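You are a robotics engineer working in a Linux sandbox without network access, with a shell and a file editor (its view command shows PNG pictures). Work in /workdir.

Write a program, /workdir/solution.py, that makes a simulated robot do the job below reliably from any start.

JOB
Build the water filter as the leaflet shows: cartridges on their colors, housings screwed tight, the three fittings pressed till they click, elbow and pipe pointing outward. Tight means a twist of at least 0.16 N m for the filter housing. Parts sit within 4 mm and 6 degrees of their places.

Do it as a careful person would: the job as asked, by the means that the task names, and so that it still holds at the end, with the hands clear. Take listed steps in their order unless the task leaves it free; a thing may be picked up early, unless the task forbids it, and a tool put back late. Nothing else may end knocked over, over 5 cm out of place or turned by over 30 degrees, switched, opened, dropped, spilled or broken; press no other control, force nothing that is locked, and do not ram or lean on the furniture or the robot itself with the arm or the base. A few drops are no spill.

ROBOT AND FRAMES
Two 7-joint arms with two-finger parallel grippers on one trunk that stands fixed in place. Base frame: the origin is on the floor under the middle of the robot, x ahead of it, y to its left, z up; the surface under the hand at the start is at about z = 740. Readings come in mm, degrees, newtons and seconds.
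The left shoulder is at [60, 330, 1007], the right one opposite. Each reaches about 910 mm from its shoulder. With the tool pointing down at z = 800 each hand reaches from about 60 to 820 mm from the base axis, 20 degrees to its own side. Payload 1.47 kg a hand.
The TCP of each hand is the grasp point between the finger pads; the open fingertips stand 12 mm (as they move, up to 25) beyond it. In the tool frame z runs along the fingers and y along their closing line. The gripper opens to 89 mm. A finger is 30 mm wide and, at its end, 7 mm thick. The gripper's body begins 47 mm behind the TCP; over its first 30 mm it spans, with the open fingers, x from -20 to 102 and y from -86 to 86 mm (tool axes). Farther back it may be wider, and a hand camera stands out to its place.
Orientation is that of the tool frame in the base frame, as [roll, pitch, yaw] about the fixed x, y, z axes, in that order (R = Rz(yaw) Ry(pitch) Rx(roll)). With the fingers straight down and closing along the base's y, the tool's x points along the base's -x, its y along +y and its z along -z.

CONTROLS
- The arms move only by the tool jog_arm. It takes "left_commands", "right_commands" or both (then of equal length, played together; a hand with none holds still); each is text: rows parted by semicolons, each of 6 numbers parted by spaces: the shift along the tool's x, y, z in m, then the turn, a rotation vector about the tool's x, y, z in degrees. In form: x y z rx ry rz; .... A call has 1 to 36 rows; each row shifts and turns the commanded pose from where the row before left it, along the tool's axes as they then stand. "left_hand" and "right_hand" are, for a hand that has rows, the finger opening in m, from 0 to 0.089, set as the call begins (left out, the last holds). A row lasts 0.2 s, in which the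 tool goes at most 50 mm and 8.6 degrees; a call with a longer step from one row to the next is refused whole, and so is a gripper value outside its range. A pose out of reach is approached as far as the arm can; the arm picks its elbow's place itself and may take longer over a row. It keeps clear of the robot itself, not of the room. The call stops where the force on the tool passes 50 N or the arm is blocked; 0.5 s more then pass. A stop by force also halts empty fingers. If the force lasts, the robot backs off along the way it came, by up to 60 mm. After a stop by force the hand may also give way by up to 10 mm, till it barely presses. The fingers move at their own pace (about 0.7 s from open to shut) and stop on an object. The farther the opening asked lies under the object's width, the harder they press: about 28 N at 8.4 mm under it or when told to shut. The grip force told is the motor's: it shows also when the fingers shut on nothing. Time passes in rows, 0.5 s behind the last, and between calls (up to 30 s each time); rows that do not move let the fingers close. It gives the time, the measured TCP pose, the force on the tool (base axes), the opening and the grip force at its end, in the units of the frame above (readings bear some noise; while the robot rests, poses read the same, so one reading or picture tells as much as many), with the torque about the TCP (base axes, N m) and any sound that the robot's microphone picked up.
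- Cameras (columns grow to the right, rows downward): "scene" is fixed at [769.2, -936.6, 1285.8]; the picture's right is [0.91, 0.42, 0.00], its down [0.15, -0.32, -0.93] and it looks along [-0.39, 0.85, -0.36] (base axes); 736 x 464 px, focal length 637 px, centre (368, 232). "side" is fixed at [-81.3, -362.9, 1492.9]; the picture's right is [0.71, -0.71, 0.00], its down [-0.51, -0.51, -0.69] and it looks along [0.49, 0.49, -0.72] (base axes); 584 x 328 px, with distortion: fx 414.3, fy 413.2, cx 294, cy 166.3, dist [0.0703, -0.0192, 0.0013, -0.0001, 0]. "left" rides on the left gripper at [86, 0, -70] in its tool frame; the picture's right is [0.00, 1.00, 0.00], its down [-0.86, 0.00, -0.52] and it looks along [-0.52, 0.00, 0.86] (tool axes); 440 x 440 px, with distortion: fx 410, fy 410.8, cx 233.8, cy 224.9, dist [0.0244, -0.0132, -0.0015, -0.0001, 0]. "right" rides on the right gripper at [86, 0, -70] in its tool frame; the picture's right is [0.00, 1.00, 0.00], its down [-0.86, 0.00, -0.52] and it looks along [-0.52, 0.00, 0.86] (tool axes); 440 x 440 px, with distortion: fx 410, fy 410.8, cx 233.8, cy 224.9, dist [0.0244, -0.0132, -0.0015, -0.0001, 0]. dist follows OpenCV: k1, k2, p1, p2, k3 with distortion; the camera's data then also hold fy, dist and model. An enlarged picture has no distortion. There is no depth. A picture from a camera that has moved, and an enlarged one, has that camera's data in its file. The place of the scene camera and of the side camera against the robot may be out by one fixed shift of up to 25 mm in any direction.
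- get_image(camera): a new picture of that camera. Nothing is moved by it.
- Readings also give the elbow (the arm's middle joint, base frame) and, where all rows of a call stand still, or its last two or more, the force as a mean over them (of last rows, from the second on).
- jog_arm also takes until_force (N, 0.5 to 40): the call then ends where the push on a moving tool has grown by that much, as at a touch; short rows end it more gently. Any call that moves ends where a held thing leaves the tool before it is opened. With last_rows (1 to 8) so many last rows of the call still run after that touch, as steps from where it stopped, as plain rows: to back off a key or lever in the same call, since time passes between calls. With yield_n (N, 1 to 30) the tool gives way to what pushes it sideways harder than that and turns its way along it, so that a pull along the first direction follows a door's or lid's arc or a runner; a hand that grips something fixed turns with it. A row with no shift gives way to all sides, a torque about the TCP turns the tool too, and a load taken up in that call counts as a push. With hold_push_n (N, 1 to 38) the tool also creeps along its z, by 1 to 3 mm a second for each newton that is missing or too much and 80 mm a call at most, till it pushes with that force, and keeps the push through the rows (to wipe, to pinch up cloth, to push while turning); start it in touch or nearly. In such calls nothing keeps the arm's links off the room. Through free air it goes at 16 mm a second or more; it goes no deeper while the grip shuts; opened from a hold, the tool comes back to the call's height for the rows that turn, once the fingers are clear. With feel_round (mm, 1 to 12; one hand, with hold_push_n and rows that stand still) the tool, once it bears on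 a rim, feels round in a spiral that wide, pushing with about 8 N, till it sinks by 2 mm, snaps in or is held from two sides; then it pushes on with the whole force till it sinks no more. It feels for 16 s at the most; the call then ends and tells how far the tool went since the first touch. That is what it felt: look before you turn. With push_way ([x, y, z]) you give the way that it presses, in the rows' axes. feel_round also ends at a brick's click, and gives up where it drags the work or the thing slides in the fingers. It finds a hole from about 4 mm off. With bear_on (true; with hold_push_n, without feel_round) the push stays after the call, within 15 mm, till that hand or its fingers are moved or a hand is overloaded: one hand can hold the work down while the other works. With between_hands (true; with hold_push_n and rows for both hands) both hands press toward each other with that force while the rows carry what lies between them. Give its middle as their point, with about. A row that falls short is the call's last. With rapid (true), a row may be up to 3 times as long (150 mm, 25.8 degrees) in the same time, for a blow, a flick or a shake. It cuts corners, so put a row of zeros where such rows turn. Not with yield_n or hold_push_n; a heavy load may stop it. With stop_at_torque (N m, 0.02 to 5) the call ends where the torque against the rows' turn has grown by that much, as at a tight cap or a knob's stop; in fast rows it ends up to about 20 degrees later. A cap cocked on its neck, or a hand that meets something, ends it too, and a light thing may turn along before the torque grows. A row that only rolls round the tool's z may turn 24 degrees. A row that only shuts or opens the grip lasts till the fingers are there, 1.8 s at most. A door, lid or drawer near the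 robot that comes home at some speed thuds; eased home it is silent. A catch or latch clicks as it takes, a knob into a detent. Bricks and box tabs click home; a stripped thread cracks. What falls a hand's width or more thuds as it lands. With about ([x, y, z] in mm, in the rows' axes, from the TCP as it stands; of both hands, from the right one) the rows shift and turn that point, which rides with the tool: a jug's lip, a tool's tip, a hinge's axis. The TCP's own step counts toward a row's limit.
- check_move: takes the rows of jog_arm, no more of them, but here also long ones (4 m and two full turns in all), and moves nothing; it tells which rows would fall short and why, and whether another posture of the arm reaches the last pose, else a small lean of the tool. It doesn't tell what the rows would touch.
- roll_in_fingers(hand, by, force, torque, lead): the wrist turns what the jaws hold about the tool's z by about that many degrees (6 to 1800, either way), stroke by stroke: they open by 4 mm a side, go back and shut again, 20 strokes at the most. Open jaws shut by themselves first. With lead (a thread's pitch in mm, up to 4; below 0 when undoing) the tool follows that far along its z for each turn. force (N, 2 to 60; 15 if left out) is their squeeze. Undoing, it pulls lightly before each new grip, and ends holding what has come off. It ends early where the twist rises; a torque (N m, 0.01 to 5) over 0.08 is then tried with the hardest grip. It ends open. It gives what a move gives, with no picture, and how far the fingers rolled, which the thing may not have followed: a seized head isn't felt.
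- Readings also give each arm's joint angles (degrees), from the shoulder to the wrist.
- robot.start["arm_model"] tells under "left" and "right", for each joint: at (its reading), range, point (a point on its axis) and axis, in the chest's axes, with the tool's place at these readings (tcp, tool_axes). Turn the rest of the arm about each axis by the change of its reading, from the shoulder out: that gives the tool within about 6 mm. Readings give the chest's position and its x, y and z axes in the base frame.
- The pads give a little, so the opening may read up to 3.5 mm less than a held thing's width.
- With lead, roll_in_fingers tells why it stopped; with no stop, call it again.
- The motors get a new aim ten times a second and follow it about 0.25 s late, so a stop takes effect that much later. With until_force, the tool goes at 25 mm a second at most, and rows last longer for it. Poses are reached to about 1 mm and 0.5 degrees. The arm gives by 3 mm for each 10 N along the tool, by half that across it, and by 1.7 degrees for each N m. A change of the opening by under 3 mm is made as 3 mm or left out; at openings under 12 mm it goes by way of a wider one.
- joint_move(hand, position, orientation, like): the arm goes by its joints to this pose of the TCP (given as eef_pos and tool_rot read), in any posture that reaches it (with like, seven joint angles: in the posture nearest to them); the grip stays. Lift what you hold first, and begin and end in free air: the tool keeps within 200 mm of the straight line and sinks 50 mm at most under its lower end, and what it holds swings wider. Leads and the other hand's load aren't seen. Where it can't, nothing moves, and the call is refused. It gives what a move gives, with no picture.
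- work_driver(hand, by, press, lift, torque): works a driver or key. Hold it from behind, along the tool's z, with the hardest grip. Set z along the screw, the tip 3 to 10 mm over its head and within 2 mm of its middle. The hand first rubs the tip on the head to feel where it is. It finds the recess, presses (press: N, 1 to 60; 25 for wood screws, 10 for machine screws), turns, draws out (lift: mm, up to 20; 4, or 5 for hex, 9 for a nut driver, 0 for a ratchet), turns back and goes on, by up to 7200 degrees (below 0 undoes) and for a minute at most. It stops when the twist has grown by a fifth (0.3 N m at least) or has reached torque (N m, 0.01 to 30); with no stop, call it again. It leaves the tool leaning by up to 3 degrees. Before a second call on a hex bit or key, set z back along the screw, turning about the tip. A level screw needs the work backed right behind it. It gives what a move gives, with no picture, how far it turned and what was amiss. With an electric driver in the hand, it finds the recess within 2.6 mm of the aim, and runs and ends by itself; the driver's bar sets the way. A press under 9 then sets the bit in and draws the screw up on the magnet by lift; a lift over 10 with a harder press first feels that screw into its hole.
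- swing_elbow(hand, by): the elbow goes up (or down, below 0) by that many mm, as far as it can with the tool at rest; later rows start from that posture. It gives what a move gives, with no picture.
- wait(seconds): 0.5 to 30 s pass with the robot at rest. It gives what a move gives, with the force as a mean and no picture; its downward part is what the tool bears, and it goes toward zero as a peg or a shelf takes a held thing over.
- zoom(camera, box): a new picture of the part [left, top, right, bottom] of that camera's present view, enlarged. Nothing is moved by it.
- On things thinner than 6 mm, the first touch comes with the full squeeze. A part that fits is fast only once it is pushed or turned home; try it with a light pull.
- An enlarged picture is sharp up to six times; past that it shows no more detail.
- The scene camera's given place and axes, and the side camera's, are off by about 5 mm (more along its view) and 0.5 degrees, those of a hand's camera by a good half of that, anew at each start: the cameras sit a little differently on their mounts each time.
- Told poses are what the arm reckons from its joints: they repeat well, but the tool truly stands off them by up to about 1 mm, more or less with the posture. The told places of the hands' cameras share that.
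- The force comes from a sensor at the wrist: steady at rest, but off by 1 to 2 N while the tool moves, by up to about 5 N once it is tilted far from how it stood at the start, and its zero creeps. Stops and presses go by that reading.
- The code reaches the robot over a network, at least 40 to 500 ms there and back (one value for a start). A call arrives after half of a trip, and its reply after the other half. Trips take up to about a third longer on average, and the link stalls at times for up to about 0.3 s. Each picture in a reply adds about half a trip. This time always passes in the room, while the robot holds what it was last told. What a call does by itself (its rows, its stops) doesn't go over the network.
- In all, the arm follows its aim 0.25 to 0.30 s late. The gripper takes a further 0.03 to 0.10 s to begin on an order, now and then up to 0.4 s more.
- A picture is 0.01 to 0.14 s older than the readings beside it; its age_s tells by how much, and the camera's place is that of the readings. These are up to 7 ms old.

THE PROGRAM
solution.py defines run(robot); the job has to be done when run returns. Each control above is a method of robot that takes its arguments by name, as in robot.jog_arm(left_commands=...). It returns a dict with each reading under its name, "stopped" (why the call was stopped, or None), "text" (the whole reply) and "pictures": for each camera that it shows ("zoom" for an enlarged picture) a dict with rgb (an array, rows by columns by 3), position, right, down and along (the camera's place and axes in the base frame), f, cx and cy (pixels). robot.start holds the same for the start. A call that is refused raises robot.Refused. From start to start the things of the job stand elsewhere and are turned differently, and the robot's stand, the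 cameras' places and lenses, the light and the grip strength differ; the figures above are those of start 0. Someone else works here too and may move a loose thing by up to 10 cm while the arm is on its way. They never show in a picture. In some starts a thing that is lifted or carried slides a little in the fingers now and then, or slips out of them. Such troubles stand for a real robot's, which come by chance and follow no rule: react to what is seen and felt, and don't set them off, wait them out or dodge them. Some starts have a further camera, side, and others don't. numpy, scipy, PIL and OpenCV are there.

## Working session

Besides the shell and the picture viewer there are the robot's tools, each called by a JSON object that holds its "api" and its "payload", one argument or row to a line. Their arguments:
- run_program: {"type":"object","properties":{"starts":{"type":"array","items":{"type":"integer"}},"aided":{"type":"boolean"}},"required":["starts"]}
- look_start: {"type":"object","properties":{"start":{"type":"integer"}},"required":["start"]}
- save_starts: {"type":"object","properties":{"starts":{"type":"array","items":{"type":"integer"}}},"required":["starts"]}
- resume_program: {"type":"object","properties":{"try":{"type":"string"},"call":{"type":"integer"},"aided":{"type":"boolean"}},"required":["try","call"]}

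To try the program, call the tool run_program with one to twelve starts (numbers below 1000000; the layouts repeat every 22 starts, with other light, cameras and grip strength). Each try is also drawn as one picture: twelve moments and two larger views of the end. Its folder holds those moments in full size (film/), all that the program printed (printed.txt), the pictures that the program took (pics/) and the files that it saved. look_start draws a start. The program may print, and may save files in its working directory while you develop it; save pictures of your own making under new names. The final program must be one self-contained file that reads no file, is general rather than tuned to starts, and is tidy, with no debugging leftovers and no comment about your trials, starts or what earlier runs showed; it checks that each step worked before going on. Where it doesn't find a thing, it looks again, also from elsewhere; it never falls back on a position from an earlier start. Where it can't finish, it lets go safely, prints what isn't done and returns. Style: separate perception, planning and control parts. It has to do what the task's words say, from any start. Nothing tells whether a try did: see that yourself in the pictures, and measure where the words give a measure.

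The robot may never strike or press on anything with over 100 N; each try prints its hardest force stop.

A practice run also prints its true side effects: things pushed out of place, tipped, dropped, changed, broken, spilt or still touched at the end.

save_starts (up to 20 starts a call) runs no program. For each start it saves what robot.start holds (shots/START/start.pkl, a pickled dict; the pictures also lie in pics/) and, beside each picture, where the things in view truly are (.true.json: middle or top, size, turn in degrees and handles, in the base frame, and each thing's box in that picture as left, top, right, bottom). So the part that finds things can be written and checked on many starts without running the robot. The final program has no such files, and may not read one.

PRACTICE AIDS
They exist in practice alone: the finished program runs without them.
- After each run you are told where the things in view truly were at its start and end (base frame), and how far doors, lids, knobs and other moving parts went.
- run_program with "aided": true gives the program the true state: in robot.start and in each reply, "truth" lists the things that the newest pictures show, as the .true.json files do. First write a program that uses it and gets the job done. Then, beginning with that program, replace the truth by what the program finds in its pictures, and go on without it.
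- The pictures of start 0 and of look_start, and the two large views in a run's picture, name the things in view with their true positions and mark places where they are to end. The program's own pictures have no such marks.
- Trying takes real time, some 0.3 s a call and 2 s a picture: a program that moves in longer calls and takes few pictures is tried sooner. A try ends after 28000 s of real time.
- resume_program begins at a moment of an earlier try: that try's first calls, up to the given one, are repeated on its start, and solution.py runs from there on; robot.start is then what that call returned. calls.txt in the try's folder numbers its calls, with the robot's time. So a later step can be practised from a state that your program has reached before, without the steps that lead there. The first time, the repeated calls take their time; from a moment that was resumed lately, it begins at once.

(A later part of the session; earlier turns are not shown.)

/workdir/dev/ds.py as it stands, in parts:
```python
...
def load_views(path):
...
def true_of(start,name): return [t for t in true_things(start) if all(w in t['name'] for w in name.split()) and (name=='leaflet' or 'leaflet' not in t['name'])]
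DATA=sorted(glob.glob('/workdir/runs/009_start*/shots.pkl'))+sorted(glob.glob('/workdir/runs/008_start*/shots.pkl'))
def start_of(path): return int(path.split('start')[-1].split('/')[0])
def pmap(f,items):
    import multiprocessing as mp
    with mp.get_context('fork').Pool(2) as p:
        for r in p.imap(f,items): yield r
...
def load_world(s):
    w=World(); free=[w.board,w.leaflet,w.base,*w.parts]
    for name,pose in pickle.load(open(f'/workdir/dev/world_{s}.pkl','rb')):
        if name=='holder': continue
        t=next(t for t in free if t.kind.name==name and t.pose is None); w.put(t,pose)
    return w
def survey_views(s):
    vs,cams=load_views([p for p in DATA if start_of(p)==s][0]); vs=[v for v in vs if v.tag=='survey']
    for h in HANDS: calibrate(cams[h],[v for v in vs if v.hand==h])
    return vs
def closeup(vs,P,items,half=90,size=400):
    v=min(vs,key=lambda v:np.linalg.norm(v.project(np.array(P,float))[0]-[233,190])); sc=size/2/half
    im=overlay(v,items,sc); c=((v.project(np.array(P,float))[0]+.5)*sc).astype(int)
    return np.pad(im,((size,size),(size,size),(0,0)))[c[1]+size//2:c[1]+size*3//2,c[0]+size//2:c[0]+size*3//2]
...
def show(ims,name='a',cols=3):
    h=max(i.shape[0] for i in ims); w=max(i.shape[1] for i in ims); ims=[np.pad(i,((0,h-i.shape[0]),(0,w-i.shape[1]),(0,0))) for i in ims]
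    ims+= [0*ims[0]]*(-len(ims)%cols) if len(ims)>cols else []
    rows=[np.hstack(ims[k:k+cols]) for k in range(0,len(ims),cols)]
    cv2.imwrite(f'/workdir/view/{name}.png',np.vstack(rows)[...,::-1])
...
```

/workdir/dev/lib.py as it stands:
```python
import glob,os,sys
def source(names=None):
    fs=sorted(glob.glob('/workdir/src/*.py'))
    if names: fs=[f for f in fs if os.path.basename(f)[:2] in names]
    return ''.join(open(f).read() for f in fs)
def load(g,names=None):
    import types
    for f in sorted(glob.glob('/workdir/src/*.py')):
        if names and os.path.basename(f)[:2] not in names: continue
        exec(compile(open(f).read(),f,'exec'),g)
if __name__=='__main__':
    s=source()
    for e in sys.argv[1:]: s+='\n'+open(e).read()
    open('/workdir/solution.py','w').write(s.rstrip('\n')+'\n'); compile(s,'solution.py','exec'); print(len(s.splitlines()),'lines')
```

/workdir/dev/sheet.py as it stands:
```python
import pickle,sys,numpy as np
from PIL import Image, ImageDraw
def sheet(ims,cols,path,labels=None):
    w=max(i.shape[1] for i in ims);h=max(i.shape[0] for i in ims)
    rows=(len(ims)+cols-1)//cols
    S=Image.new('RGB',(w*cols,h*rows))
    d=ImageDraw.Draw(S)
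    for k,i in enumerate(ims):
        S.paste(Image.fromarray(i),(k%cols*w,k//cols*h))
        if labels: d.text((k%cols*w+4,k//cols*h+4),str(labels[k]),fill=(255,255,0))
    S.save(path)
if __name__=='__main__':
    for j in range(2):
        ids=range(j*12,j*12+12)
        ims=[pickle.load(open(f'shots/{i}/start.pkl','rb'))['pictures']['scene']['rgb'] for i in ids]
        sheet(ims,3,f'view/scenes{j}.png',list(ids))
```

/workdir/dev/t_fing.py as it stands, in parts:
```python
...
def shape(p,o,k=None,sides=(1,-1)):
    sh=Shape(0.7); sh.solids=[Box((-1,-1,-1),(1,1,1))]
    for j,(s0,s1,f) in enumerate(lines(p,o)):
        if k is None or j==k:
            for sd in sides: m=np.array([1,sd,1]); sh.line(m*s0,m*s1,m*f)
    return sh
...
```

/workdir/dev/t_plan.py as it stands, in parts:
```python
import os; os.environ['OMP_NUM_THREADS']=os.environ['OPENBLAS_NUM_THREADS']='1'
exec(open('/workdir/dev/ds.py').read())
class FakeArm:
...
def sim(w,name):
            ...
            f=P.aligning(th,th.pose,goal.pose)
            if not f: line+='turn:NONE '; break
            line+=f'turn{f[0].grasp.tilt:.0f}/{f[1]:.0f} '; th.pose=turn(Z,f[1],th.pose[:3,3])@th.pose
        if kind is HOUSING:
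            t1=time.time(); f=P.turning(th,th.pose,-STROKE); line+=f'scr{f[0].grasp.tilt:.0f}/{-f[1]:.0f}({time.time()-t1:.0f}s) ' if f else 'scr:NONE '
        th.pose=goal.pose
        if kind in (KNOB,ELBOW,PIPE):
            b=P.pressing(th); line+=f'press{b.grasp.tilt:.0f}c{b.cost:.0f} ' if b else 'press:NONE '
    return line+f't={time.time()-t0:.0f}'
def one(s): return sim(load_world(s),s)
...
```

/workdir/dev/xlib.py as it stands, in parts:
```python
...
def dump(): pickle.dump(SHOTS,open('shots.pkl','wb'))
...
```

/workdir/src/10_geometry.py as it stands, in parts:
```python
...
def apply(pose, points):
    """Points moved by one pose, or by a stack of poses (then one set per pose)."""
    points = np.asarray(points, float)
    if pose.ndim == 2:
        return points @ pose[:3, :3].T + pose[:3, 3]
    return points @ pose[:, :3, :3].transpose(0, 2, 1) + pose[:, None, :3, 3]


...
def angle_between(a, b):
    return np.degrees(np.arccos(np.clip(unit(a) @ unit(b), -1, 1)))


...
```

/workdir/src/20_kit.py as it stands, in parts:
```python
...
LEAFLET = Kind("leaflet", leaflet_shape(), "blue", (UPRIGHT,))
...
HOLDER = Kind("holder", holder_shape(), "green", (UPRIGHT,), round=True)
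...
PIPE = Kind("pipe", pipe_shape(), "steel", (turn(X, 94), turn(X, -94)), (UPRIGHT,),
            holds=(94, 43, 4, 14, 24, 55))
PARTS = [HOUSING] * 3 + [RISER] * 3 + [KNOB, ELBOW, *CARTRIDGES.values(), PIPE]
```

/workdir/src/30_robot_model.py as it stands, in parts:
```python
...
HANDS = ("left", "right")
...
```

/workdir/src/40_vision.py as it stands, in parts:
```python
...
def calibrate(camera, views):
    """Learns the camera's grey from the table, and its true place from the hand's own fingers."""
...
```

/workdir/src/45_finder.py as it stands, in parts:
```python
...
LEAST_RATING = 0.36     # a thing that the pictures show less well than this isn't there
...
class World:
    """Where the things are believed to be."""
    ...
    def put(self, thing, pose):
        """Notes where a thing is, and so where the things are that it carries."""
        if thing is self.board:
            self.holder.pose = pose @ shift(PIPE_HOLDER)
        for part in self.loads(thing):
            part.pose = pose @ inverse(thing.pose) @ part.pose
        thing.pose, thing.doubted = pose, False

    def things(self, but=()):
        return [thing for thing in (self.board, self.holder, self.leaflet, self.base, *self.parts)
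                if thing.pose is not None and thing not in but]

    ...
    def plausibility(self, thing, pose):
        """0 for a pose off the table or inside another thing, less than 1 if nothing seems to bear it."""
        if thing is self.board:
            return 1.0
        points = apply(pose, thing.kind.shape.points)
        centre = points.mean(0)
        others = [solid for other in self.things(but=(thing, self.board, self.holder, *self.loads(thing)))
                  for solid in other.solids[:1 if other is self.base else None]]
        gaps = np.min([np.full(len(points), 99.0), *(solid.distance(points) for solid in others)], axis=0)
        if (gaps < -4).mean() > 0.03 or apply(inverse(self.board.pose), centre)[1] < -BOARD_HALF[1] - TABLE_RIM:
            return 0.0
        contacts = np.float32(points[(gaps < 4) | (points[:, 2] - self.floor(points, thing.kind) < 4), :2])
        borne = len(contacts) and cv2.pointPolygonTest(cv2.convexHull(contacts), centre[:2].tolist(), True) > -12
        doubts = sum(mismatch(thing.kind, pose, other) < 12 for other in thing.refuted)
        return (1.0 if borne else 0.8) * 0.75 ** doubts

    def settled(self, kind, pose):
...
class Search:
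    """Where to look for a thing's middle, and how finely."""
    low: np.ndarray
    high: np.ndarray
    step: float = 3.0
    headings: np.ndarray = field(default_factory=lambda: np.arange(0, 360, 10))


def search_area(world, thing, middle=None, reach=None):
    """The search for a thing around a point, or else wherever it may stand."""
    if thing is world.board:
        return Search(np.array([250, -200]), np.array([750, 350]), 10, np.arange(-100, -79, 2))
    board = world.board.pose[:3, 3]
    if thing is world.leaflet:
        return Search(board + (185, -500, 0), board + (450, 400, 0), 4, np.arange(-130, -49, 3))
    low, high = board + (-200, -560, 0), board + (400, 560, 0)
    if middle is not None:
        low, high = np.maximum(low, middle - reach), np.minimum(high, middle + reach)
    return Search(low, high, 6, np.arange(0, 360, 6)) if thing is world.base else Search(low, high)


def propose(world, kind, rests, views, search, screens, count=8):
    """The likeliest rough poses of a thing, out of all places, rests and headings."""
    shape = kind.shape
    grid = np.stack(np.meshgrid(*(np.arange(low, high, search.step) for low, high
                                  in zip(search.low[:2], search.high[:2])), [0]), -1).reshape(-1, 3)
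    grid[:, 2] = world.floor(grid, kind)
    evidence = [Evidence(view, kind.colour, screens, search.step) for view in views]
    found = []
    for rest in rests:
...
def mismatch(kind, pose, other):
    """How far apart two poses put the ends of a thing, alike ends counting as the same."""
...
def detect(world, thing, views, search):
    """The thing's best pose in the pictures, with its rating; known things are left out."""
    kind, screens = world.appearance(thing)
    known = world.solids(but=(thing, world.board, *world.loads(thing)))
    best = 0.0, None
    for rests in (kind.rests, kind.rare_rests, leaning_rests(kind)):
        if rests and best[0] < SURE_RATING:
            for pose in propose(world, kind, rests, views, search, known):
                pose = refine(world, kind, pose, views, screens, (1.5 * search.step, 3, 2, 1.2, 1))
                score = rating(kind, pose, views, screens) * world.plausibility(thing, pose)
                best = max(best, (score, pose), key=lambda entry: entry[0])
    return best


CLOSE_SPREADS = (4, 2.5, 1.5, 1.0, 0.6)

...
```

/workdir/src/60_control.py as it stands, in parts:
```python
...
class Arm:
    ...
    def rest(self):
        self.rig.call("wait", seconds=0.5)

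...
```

View /workdir/view/a.png

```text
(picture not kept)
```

```bash
cd /workdir && cp /tmp/worlds/world_*.pkl dev/ && cat > dev/t_det.py <<'E'
import os; os.environ['OMP_NUM_THREADS']=os.environ['OPENBLAS_NUM_THREADS']='1'
exec(open('/workdir/dev/ds.py').read())
def one(path):
    s=start_of(path); vs,cams=load_views(path); vs=[v for v in vs if v.tag=='survey']; t0=time.time()
    for h in HANDS: calibrate(cams[h],[v for v in vs if v.hand==h])
    w=World(); line=f'{s}: '
    for th in (w.board,w.leaflet,w.base,*w.parts):
        r,pose=detect(w,th,vs,search_area(w,th))
        if pose is None: line+=f'{th.kind.name[:3]} NONE!! '; continue
        w.put(th,pose)
        tr=true_of(s,th.kind.name); ref=th.middle if th.kind is not LEAFLET else apply(pose,[0,96,0])
        e=min([np.linalg.norm((ref-t['centre'])[:2 if th.kind not in PARTS else 3]) for t in tr] or [-1])
        line+=f'{th.kind.name[:3]} {r:.2f}/{e:.0f}{"!!" if e>5 else ""} ' if (r<.55 or e>5) else ''
    pickle.dump([(t.kind.name,t.pose) for t in w.things()],open(f'/workdir/dev/world_{s}.pkl','wb'))
    return line+f' t={time.time()-t0:.0f}'
sel=[p for p in DATA if len(sys.argv)<2 or str(start_of(p)) in sys.argv[1:]]
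for l in pmap(one,sel): print(l,flush=True)
E
(time timeout 560 python3 dev/t_det.py) 2>&1 | tail -30
```

```text
44: boa 0.53/3 lea 0.53/4 pip 0.40/75!!  t=131
45: boa 0.54/2  t=44
47:  t=46
48: boa 0.44/2 pip 0.46/2  t=131
49: pip 0.54/66!!  t=59
50: boa 0.53/3  t=47
52: hou 0.52/4 bla 0.54/1 pip 0.51/1  t=50
53: boa 0.47/3 pip 0.46/3  t=142
54: boa 0.55/1  t=53
56: lea 0.49/2  t=48
57: boa 0.54/1 pip 0.52/3  t=53
58: lea 0.54/0  t=53
22: pip 0.50/57!!  t=43
23: lea 0.46/1 pip 0.52/2  t=38
24: boa 0.52/1 lea 0.47/2 ora 0.55/0 bla 0.54/2 pip 0.52/60!!  t=42
25: boa 0.55/1 pip 0.53/3  t=37

real	8m31.958s
user	16m41.288s
sys	0m1.647s
```

```bash
cd /workdir && cat > /tmp/v.py <<'E'
exec(open('/workdir/dev/ds.py').read())
ims=[]
for s in (44,49,22,24):
    vs=survey_views(s); w=load_world(s); pipe=w.parts[-1]; t=true_of(s,'pipe')
    print(s,[(x['name'],x['centre'],x['tilt']) for x in t],pipe.middle,pipe.pose[2,:3].round(2).tolist(),w.holder.pose[:3,3])
    P=(pipe.middle+t[0]['centre'])/2
    ims.append(closeup(vs,P,[(PIPE.shape,pipe.pose),(HOLDER.shape,w.holder.pose)],half=100,size=400))
show(ims,cols=4)
E
python3 /tmp/v.py
```

```text
44 [('outlet pipe', [597.0, 30.0, 760.0], 102)] [611.4 -13.9 818.5] [0.05, -0.02, 1.0] [ 371.9 -168.4  752. ]
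49 [('outlet pipe', [408.0, -208.0, 761.0], 94)] [ 381.4 -243.8  809.4] [0.09, -0.03, 1.0] [ 466.6 -256.2  752. ]
22 [('outlet pipe', [597.0, 30.0, 760.0], 102)] [632.   36.7 804.9] [-0.0, 0.0, 1.0] [ 370.8 -171.   752. ]
24 [('outlet pipe', [639.0, -255.0, 757.0], 90)] [ 662.2 -229.7  805.6] [-0.03, -0.06, 1.0] [ 426.2 -295.9  752. ]
```

View /workdir/view/a.png

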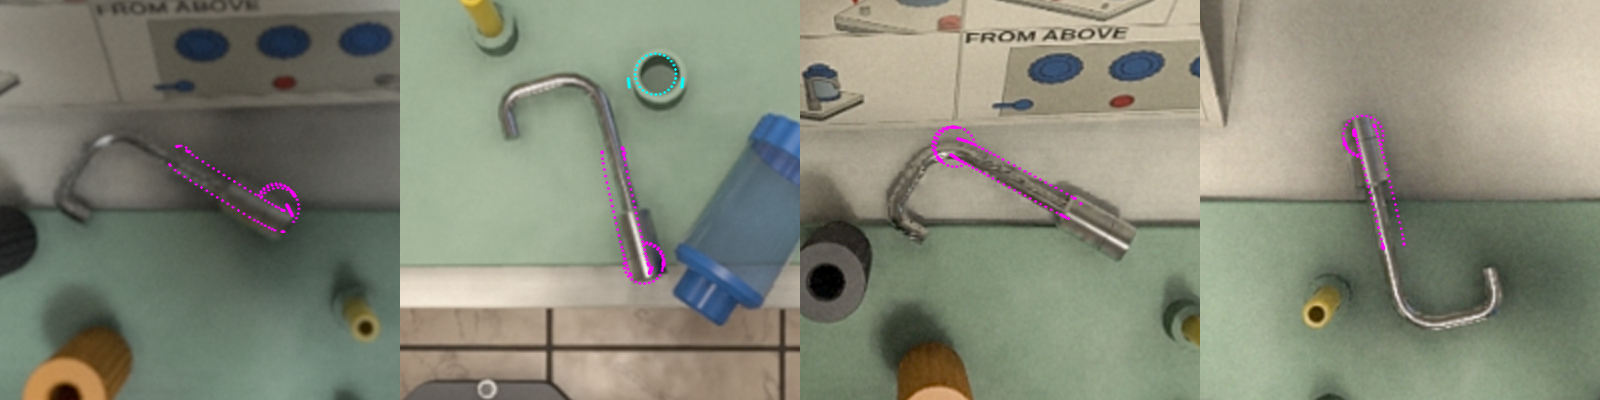

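```bash
cd /workdir && cat > /tmp/e.py <<'E'
import sys; sys.path.insert(0,'/workdir/dev'); from ed import *
sub('45','''        """0 for a pose off the table or inside another thing, less than 1 if nothing seems to bear it."""''',
'''        """0 for a pose off the table or inside another thing; less than 1 if it is unlikely."""''')
sub('45','''        doubts = sum(mismatch(thing.kind, pose, other) < 12 for other in thing.refuted)
''','''        doubts = sum(mismatch(thing.kind, pose, other) < 12 for other in thing.refuted)
        doubts += any(angle_between(pose[2, :3], rest[2, :3]) < 45 for rest in thing.kind.rare_rests)
''')
E
python3 /tmp/e.py; (time timeout 560 python3 dev/t_det.py 44 49 22 24) 2>&1 | tail -30
```

```text
44: boa 0.53/3 lea 0.53/4 pip 0.40/4  t=145
49: pip 0.51/6!!  t=139
22: pip 0.50/3  t=103
24: boa 0.52/1 lea 0.47/2 ora 0.55/0 bla 0.54/2 pip 0.50/4  t=94

real	4m2.809s
user	7m51.400s
sys	0m1.671s
```

```bash
cd /workdir && cat > /tmp/e.py <<'E'
import sys; sys.path.insert(0,'/workdir/dev'); from ed import *
sub('45','''                best = max(best, (score, pose), key=lambda entry: entry[0])
    return best
''','''                best = max(best, (score, pose), key=lambda entry: entry[0])
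        if rests is kind.rare_rests and best[0] >= LEAST_RATING:
            search = search.around(apply(best[1], kind.shape.middle), 70)
    return best
''')
sub('45','''np.arange(0, 360, 10))

''','''np.arange(0, 360, 10))

    def around(self, point, reach):
        return replace(self, low=np.maximum(self.low, point - reach), high=np.minimum(self.high, point + reach))

''')
cut('45','''    if thing is world.board:
        return Search(np''','def propose(','''    if thing is world.board:
        return Search(np.array([250, -200, 0]), np.array([750, 350, 0]), 10, np.arange(-100, -79, 2))
    board = world.board.pose[:3, 3]
    if thing is world.leaflet:
        return Search(board + (185, -500, 0), board + (450, 400, 0), 4, np.arange(-130, -49, 3))
    search = Search(board + (-200, -560, 0), board + (400, 560, 0))
    if thing is world.base:
        search = replace(search, step=6, headings=np.arange(0, 360, 6))
    return search if middle is None else search.around(middle, reach)


''')
E
python3 /tmp/e.py; (time timeout 280 python3 dev/t_det.py 44 49) 2>&1 | tail; (time timeout 280 python3 dev/t_plan.py 44 49 52 57 58 53) 2>&1 | tail -12
```

```text
44: boa 0.53/3 lea 0.53/4 pip 0.41/4  t=78
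49: pip 0.51/6!!  t=74

real	1m18.785s
user	2m29.598s
sys	0m1.434s
44: risL0c1 risL0c1 risL0c1 whiL0c0 blaL0c0 oraL0c0 houL60c1 scr0/300(1s) houL52c2 scr0/300(1s) houL52c2 scr0/300(1s) knoL15c2 press20c0 elb~L45c4 turn15/-86 turn15/-19 press0c1 pip~L70c5 turn0/135 press40c0 t=24
49: risR0c1 risR0c0 risR0c0 whiL0c1 blaL0c0 oraL0c0 houL52c1 scr0/300(1s) houL60c3 scr0/300(1s) houL52c1 scr0/300(1s) knoL15c2 press20c0 elb~L70c6 turn15/-78 turn15/-87 press0c0 pip~L70c4 turn0/75 press40c0 t=24
52: risL0c1 risL0c1 risL0c0 whiL0c0 blaL0c0 oraL52c2 houL60c3 scr0/300(1s) houL60c2 scr0/300(1s) houL90c6 scr0/300(1s) knoL15c2 press20c0 elb~L45c4 turn30/-105 press0c1 pip>LL90c4 pip~L60c4 turn0/135 press40c0 t=31
57: risR0c1 risR0c0 risR0c0 whiL52c4 blaL0c0 oraL0c0 houR52c2 scr0/300(1s) houL45c2 scr0/300(1s) houL60c1 scr0/300(1s) knoR15c2 press20c0 elb>SL70c9(10s) elbL30c3 press0c1 pip~L70c4 turn0/195 press40c0 t=35
58: risR0c1 risR0c1 risR0c1 whiL52c3 blaL0c0 oraL0c0 houL60c2 scr0/300(1s) houL52c2 scr0/300(1s) houL70c6 scr0/300(1s) knoL15c2 press20c0 elb~R45c4 turn15/-90 press0c0 pip>LR70c5(12s) pip~L60c5 turn0/120 press40c0 t=43
53: risR0c1 risR0c0 risR0c0 whiR0c0 blaR0c0 oraL0c1 houL90c7 scr0/300(1s) houL52c2 scr0/300(1s) houR60c6 scr0/290(1s) knoR15c2 press20c0 elb~L38c4 turn30/-105 press0c1 pip~R38c5 turn0/210 press40c0 t=26

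real	1m37.960s
user	2m58.527s
sys	0m2.544s
```

```bash
cd /workdir && python3 dev/lib.py dev/debug.py && cp -r src /tmp/src_v3
```

```text
2565 lines
```

{"api": "run_program", "payload": {
  "starts": [66,67,68,73,74,75],
  "aided": true
}}

```text
start 66: the program ran to its end; ended at 949 s after 526 calls; force stops 0; side effects: none; picture: runs/016_start66/film.png
truly, at the start (base frame, mm): water filter base middle [402.0, 130.0, 774.0], turned -90.0 degrees; riser tube middle [540.0, -76.0, 786.0], turned -90.0 degrees; white sediment cartridge middle [534.0, 192.0, 792.0], turned -167.0 degrees; riser tube middle [470.0, -76.0, 786.0], turned -90.0 degrees; black carbon cartridge middle [579.0, 126.0, 792.0], turned -176.0 degrees; riser tube middle [400.0, -75.0, 786.0], turned -90.0 degrees; orange mineral cartridge middle [508.0, 71.0, 792.0], turned -15.0 degrees; filter housing middle [553.0, 500.0, 780.0], turned -16.0 degrees; filter housing middle [388.0, 539.0, 780.0], turned -17.0 degrees; filter housing middle [306.0, -171.0, 780.0], turned -173.0 degrees; inlet elbow middle [476.0, 349.0, 762.0], turned 100.0 degrees; red flow knob middle [276.0, 58.0, 764.0], turned -122.0 degrees; outlet pipe middle [597.0, 30.0, 760.0], turned 148.0 degrees; green kit board middle [432.0, 130.0, 757.0], turned -90.0 degrees; water filter leaflet middle [750.0, 61.0, 873.0], turned -88.0 degrees
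truly, at the end (base frame, mm): water filter base middle [401.0, 130.0, 774.0], turned -90.0 degrees; riser tube middle [427.0, 42.0, 802.0], turned -37.0 degrees; white sediment cartridge middle [427.0, 218.0, 824.0], turned -152.0 degrees; riser tube middle [427.0, 129.0, 802.0], turned -39.0 degrees; black carbon cartridge middle [427.0, 130.0, 824.0], turned 155.0 degrees; riser tube middle [428.0, 218.0, 802.0], turned -34.0 degrees; orange mineral cartridge middle [426.0, 42.0, 824.0], turned -40.0 degrees; filter housing middle [428.0, 218.0, 839.0], turned -36.0 degrees; filter housing middle [426.0, 42.0, 839.0], turned -170.0 degrees; filter housing middle [427.0, 130.0, 839.0], turned 113.0 degrees; inlet elbow middle [355.0, 257.0, 801.0], turned -93.0 degrees; red flow knob middle [354.0, 130.0, 796.0], turned -124.0 degrees; outlet pipe middle [353.0, -10.0, 850.0], turned -89.0 degrees
Setback: the pipe lies otherwise than planned for.
Setback: the left arm has no free way.
Setback: the left arm has no free way.
The water filter is built.
risL0 risL0 risL0 whiL0 blaL0 oraL0 houL60 SCR 1071/0.27 houL52 ref ref SCR 1073/0.26 houL52 slid3 miss8 SCR 1081/0.77 knoL15 PRE snap elb~L52 slid3 miss12 ALI ALI PRE snap pip>LR90 <<457:the pipe lies otherwise than planned for>> pip~L70 slid19 ALI ref PRE <<495:the left arm has no free way>> PRE <<495:the left arm has no free way>> PRE snap | real 1543 cpu 99

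start 67: the program ran to its end; ended at 984 s after 522 calls; force stops 0; side effects: none; picture: runs/016_start67/film.png
truly, at the start (base frame, mm): water filter base middle [376.0, 70.0, 774.0], turned 62.0 degrees; riser tube middle [536.0, -140.0, 786.0], turned -91.0 degrees; white sediment cartridge middle [590.0, 376.0, 792.0], turned -160.0 degrees; riser tube middle [467.0, -138.0, 786.0], turned -91.0 degrees; black carbon cartridge middle [548.0, 174.0, 792.0], turned 95.0 degrees; riser tube middle [397.0, -137.0, 786.0], turned -91.0 degrees; orange mineral cartridge middle [584.0, 435.0, 792.0], turned -178.0 degrees; filter housing middle [392.0, 323.0, 780.0], turned 74.0 degrees; filter housing middle [375.0, 459.0, 780.0], turned 163.0 degrees; filter housing middle [549.0, -291.0, 780.0], turned -170.0 degrees; inlet elbow middle [561.0, 260.0, 762.0], turned -150.0 degrees; red flow knob middle [536.0, -60.0, 764.0], turned 83.0 degrees; outlet pipe middle [484.0, -208.0, 761.0], turned 121.0 degrees; green kit board middle [431.0, 67.0, 757.0], turned -91.0 degrees
truly, at the end (base frame, mm): water filter base middle [375.0, 71.0, 774.0], turned 61.0 degrees; riser tube middle [395.0, 161.0, 802.0], turned -154.0 degrees; white sediment cartridge middle [311.0, 7.0, 824.0], turned 83.0 degrees; riser tube middle [353.0, 83.0, 802.0], turned -138.0 degrees; black carbon cartridge middle [353.0, 84.0, 824.0], turned 82.0 degrees; riser tube middle [310.0, 7.0, 802.0], turned -137.0 degrees; orange mineral cartridge middle [394.0, 161.0, 824.0], turned 124.0 degrees; filter housing middle [310.0, 7.0, 839.0], turned 98.0 degrees; filter housing middle [352.0, 84.0, 839.0], turned -17.0 degrees; filter housing middle [395.0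, 161.0, 839.0], turned -35.0 degrees; inlet elbow middle [355.0, -62.0, 801.0], turned 61.0 degrees; red flow knob middle [416.0, 49.0, 796.0], turned 116.0 degrees; outlet pipe middle [484.0, 172.0, 850.0], turned 62.0 degrees
Setback: the white cartridge isn't where it was.
The water filter is built.
risL0 risL0 risL0 whiL0 <<95:the white cartridge isn't where it was>> LOC-whi whiL0 blaL0 oraL0 houL60 SCR 1074/0.27 hou>SL90 ref houL0 SCR 1072/0.29 houL60 ref SCR 1071/0.26 knoL15 PRE snap elb~L38 ALI PRE snap pip~R52 ALI ALI PRE snap | real 1643 cpu 100

start 68: the program ran to its end; ended at 1090 s after 570 calls; force stops 0; side effects: none; picture: runs/016_start68/film.png
truly, at the start (base frame, mm): water filter base middle [455.0, 5.0, 774.0], turned -90.0 degrees; riser tube middle [595.0, -200.0, 786.0], turned -90.0 degrees; white sediment cartridge middle [597.0, -70.0, 792.0], turned 10.0 degrees; riser tube middle [525.0, -200.0, 786.0], turned -90.0 degrees; black carbon cartridge middle [329.0, 113.0, 792.0], turned -34.0 degrees; riser tube middle [455.0, -200.0, 786.0], turned -90.0 degrees; orange mineral cartridge middle [331.0, -11.0, 792.0], turned -19.0 degrees; filter housing middle [607.0, 316.0, 780.0], turned 7.0 degrees; filter housing middle [621.0, 63.0, 780.0], turned 173.0 degrees; filter housing middle [494.0, -398.0, 780.0], turned 134.0 degrees; inlet elbow middle [303.0, 231.0, 750.0], turned -123.0 degrees; red flow knob middle [303.0, -79.0, 752.0], turned -133.0 degrees; outlet pipe middle [639.0, -255.0, 757.0], turned -77.0 degrees; green kit board middle [485.0, 5.0, 757.0], turned -90.0 degrees; water filter leaflet middle [811.0, 61.0, 873.0], turned -96.0 degrees
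truly, at the end (base frame, mm): water filter base middle [455.0, 6.0, 774.0], turned -90.0 degrees; riser tube middle [481.0, -82.0, 802.0], turned -70.0 degrees; white sediment cartridge middle [481.0, 93.0, 824.0], turned 37.0 degrees; riser tube middle [481.0, 6.0, 802.0], turned -54.0 degrees; black carbon cartridge middle [481.0, 6.0, 824.0], turned -47.0 degrees; riser tube middle [481.0, 94.0, 802.0], turned -107.0 degrees; orange mineral cartridge middle [482.0, -82.0, 824.0], turned -32.0 degrees; filter housing middle [481.0, 6.0, 839.0], turned 112.0 degrees; filter housing middle [481.0, 94.0, 839.0], turned 15.0 degrees; filter housing middle [481.0, -82.0, 839.0], turned -98.0 degrees; inlet elbow middle [408.0, 132.0, 801.0], turned -92.0 degrees; red flow knob middle [408.0, 6.0, 796.0], turned -134.0 degrees; outlet pipe middle [408.0, -134.0, 850.0], turned -89.0 degrees
Setback: the housing slipped out of the fingers.
Setback: the left arm was stopped on its way: stopped (left hand): the held thing left the tool; the commanded pose is now the measured one.
Setback: the pipe lies otherwise than planned for.
The water filter is built.
LOC-pip risR0 risR0 risR0 whiR0 blaR0 oraR0 houL52 <<174:the housing slipped out of the fingers>> LOC-hou <<175:the left arm was stopped on its way: stopped (left hand): th>> REVIEW LOC-hou houL52 SCR 1070/0.26 houL52 SCR 1073/0.29 houR52 SCR 1073/0.30 knoR15 PRE snap elb>LL90 elb~L38 ALI ALI PRE snap pip~R52 <<508:the pipe lies otherwise than planned for>> pip~R45 ref ALI PRE snap | real 1691 cpu 122

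start 73: the program ran to its end; ended at 1414 s after 598 calls; force stops 0; side effects: none; picture: runs/016_start73/film.png
truly, at the start (base frame, mm): water filter base middle [448.0, 59.0, 774.0], turned -90.0 degrees; riser tube middle [588.0, -146.0, 786.0], turned -90.0 degrees; white sediment cartridge middle [614.0, 442.0, 792.0], turned 28.0 degrees; riser tube middle [518.0, -146.0, 786.0], turned -90.0 degrees; black carbon cartridge middle [354.0, 244.0, 792.0], turned 46.0 degrees; riser tube middle [448.0, -146.0, 786.0], turned -90.0 degrees; orange mineral cartridge middle [582.0, 90.0, 792.0], turned 27.0 degrees; filter housing middle [613.0, 191.0, 780.0], turned 116.0 degrees; filter housing middle [312.0, 134.0, 780.0], turned 114.0 degrees; filter housing middle [617.0, -16.0, 780.0], turned -90.0 degrees; inlet elbow middle [415.0, 391.0, 762.0], turned 40.0 degrees; red flow knob middle [591.0, -296.0, 764.0], turned 84.0 degrees; outlet pipe middle [337.0, -265.0, 761.0], turned 0.0 degrees; green kit board middle [478.0, 59.0, 757.0], turned -90.0 degrees
truly, at the end (base frame, mm): water filter base middle [448.0, 59.0, 774.0], turned -90.0 degrees; riser tube middle [475.0, -29.0, 802.0], turned -56.0 degrees; white sediment cartridge middle [475.0, 147.0, 824.0], turned -8.0 degrees; riser tube middle [474.0, 59.0, 802.0], turned -24.0 degrees; black carbon cartridge middle [475.0, 59.0, 824.0], turned 41.0 degrees; riser tube middle [474.0, 147.0, 802.0], turned -13.0 degrees; orange mineral cartridge middle [475.0, -28.0, 824.0], turned 9.0 degrees; filter housing middle [474.0, 147.0, 839.0], turned 25.0 degrees; filter housing middle [474.0, -29.0, 839.0], turned 155.0 degrees; filter housing middle [474.0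, 59.0, 839.0], turned 98.0 degrees; inlet elbow middle [402.0, 185.0, 801.0], turned -94.0 degrees; red flow knob middle [401.0, 59.0, 796.0], turned 157.0 degrees; outlet pipe middle [402.0, -81.0, 850.0], turned -89.0 degrees
Setback: the elbow slipped out of the fingers.
The water filter is built.
LOC-pip risL0 risL0 risR0 whiL0 blaL0 oraL0 slid36 houL60 SCR 1071/0.27 houL70 miss7 SCR 1071/0.26 houL70 miss7 SCR 1075/0.30 SHOVE LOC-kno knoR15 PRE snap elb~L45 <<423:the elbow slipped out of the fingers>> LOC-elb elb>LL90 elb~L45 miss10 ALI ALI PRE snap pip~R45 slid5 miss9 slid8 ALI PRE snap | real 2124 cpu 171

start 74: the program ran to its end; ended at 1187 s after 639 calls; force stops 0; side effects: none; picture: runs/016_start74/film.png
truly, at the start (base frame, mm): water filter base middle [587.0, 185.0, 774.0], turned -62.0 degrees; riser tube middle [643.0, -44.0, 786.0], turned -90.0 degrees; white sediment cartridge middle [388.0, 466.0, 792.0], turned 119.0 degrees; riser tube middle [573.0, -44.0, 786.0], turned -90.0 degrees; black carbon cartridge middle [372.0, 236.0, 792.0], turned 77.0 degrees; riser tube middle [503.0, -45.0, 786.0], turned -90.0 degrees; orange mineral cartridge middle [760.0, 469.0, 759.0], turned 87.0 degrees; filter housing middle [542.0, 462.0, 780.0], turned -153.0 degrees; filter housing middle [513.0, 553.0, 780.0], turned -165.0 degrees; filter housing middle [414.0, -35.0, 780.0], turned -157.0 degrees; inlet elbow middle [434.0, 538.0, 762.0], turned -89.0 degrees; red flow knob middle [347.0, 106.0, 752.0], turned 177.0 degrees; outlet pipe middle [379.0, -116.0, 755.0], turned 12.0 degrees; green kit board middle [532.0, 160.0, 757.0], turned -90.0 degrees
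truly, at the end (base frame, mm): water filter base middle [587.0, 185.0, 774.0], turned -62.0 degrees; riser tube middle [610.0, 197.0, 802.0], turned -120.0 degrees; white sediment cartridge middle [568.0, 275.0, 824.0], turned 110.0 degrees; riser tube middle [569.0, 275.0, 802.0], turned -95.0 degrees; black carbon cartridge middle [610.0, 196.0, 824.0], turned 122.0 degrees; riser tube middle [651.0, 119.0, 802.0], turned -73.0 degrees; orange mineral cartridge middle [650.0, 119.0, 824.0], turned -105.0 degrees; filter housing middle [569.0, 275.0, 839.0], turned 0.0 degrees; filter housing middle [651.0, 119.0, 839.0], turned 129.0 degrees; filter housing middle [610.0, 197.0, 839.0], turned 138.0 degrees; inlet elbow middle [487.0, 275.0, 801.0], turned -63.0 degrees; red flow knob middle [545.0, 163.0, 796.0], turned -164.0 degrees; outlet pipe middle [610.0, 39.0, 850.0], turned -63.0 degrees
Setback: the housing doesn't go down to its place.
Setback: the pipe lies otherwise than planned for.
Setback: the hand met something on its way to the pipe.
The water filter is built.
LOC-hou risL0 risL0 risL0 whiL0 blaL0 oraL52 houL70 slid7 miss83 miss83 miss83 <<200:the housing doesn't go down to its place>> ASIDE REVIEW LOC-hou houL60 SCR 1073/0.27 houL60 SCR 1074/0.30 houL90 miss7 SCR 1073/0.26 knoL15 miss10 PRE snap elb~L45 ref ALI ALI PRE snap pip~L70 <<535:the pipe lies otherwise than planned for>> pip>LL90 <<544:the hand met something on its way to the pipe>> REVIEW pip~L90 ref ALI PRE snap | real 1919 cpu 114

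start 75: the program ran to its end; ended at 1212 s after 585 calls; force stops 0; side effects: none; picture: runs/016_start75/film.png
truly, at the start (base frame, mm): water filter base middle [550.0, -21.0, 774.0], turned -90.0 degrees; riser tube middle [689.0, -227.0, 786.0], turned -90.0 degrees; white sediment cartridge middle [418.0, 10.0, 792.0], turned -167.0 degrees; riser tube middle [619.0, -227.0, 786.0], turned -90.0 degrees; black carbon cartridge middle [667.0, -135.0, 792.0], turned 124.0 degrees; riser tube middle [549.0, -226.0, 786.0], turned -90.0 degrees; orange mineral cartridge middle [447.0, 302.0, 792.0], turned -65.0 degrees; filter housing middle [673.0, -13.0, 780.0], turned 164.0 degrees; filter housing middle [664.0, 118.0, 780.0], turned -32.0 degrees; filter housing middle [623.0, -360.0, 780.0], turned 169.0 degrees; inlet elbow middle [579.0, 392.0, 762.0], turned -33.0 degrees; red flow knob middle [399.0, -128.0, 757.0], turned 114.0 degrees; outlet pipe middle [697.0, -311.0, 761.0], turned -13.0 degrees; green kit board middle [580.0, -22.0, 757.0], turned -90.0 degrees
truly, at the end (base frame, mm): water filter base middle [550.0, -21.0, 774.0], turned -90.0 degrees; riser tube middle [576.0, -109.0, 802.0], turned -39.0 degrees; white sediment cartridge middle [577.0, 66.0, 824.0], turned 165.0 degrees; riser tube middle [577.0, -22.0, 802.0], turned -56.0 degrees; black carbon cartridge middle [576.0, -22.0, 824.0], turned 146.0 degrees; riser tube middle [577.0, 67.0, 802.0], turned -110.0 degrees; orange mineral cartridge middle [575.0, -108.0, 824.0], turned -28.0 degrees; filter housing middle [576.0, -21.0, 839.0], turned 159.0 degrees; filter housing middle [576.0, 67.0, 839.0], turned -8.0 degrees; filter housing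 middle [576.0, -109.0, 839.0], turned -142.0 degrees; inlet elbow middle [504.0, 105.0, 801.0], turned -90.0 degrees; red flow knob middle [503.0, -21.0, 796.0], turned 141.0 degrees; outlet pipe middle [502.0, -161.0, 850.0], turned -91.0 degrees
Setback: the pipe slipped out of the fingers.
The water filter is built.
LOC-pip risR0 risR0 risR0 whiR0 blaR0 oraL0 houL90 SCR 1072/0.26 houL45 SCR 1072/0.26 houR60 SCR 1072/0.28 knoL15 PRE snap elb~L38 miss10 ALI ALI PRE snap pip~R38 <<519:the pipe slipped out of the fingers>> LOC-pip pip~R60 ALI PRE snap | real 2001 cpu 364
```

```bash
cd /workdir
cat dev/lg.sh dev/lq.sh; grep -n "miss\|stroke\|SETBACK" runs/016_start66/log.txt | head -40
```

```text
#!/bin/bash
# usage: lg.sh run_dir from_call to_call
grep '^\[' runs/$1/log.txt | awk -F'[][|]' -v a=$2 -v b=$3 '$2>=a && $2<=b' | sed -e "s/'stopped': //; s/stopped in row//; s/ (left hand)//; s/ (right hand)//; s/'until_force'/uf/; s/'left_hand'/L/; s/'right_hand'/R/; s/00000000[0-9]*//; s/99999999[0-9]*//; s/  */ /g; s/\[ /[/g" | cut -c1-${4:-230}
#!/bin/bash
# usage: lq.sh run from to [width]   (log without the calls)
bash dev/lg.sh $1 $2 $3 ${4:-170} | grep -v '\] \. \|ADVANCE\|_LOWER\|stroke' | sed -E 's/\.0([],])/\1/g'
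34:[49|94]   lowered True missing 0.3
53:[69|124]   lowered True missing -0.3
72:[89|155]   lowered True missing -0.0
92:[110|186]   lowered True missing 0.4
111:[131|216]   lowered True missing 0.1
130:[153|248]   lowered True missing 0.2
150:[175|283]   lowered True missing 1.3
162:[189|313]   stroke -300 0.03
168:[194|334]   stroke -300 -0.04
174:[199|354]   stroke -300 0.03
184:[208|375]   stroke -170 0.27
205:[231|412]   lowered True missing 1.7
217:[244|438]   stroke -300 0.05
223:[249|462]   stroke -300 -0.01
229:[254|483]   stroke -300 -0.02
239:[263|503]   stroke -173 0.26
258:[285|540]   lowered False missing 7.9
266:[294|560]   lowered True missing 1.6
278:[307|585]   stroke -300 -0.04
284:[312|610]   stroke -300 0.02
290:[317|634]   stroke -300 -0.03
302:[328|656]   stroke -182 0.77
322:[349|684]   lowered True missing 2.1
357:[389|742]   lowered False missing 12.1
365:[398|760]   lowered True missing 0.2
418:[457|848] SETBACK the pipe lies otherwise than planned for
434:[475|879]   lowered True missing 1.7
456:[495|907] SETBACK the left arm has no free way
460:[495|907] SETBACK the left arm has no free way
```

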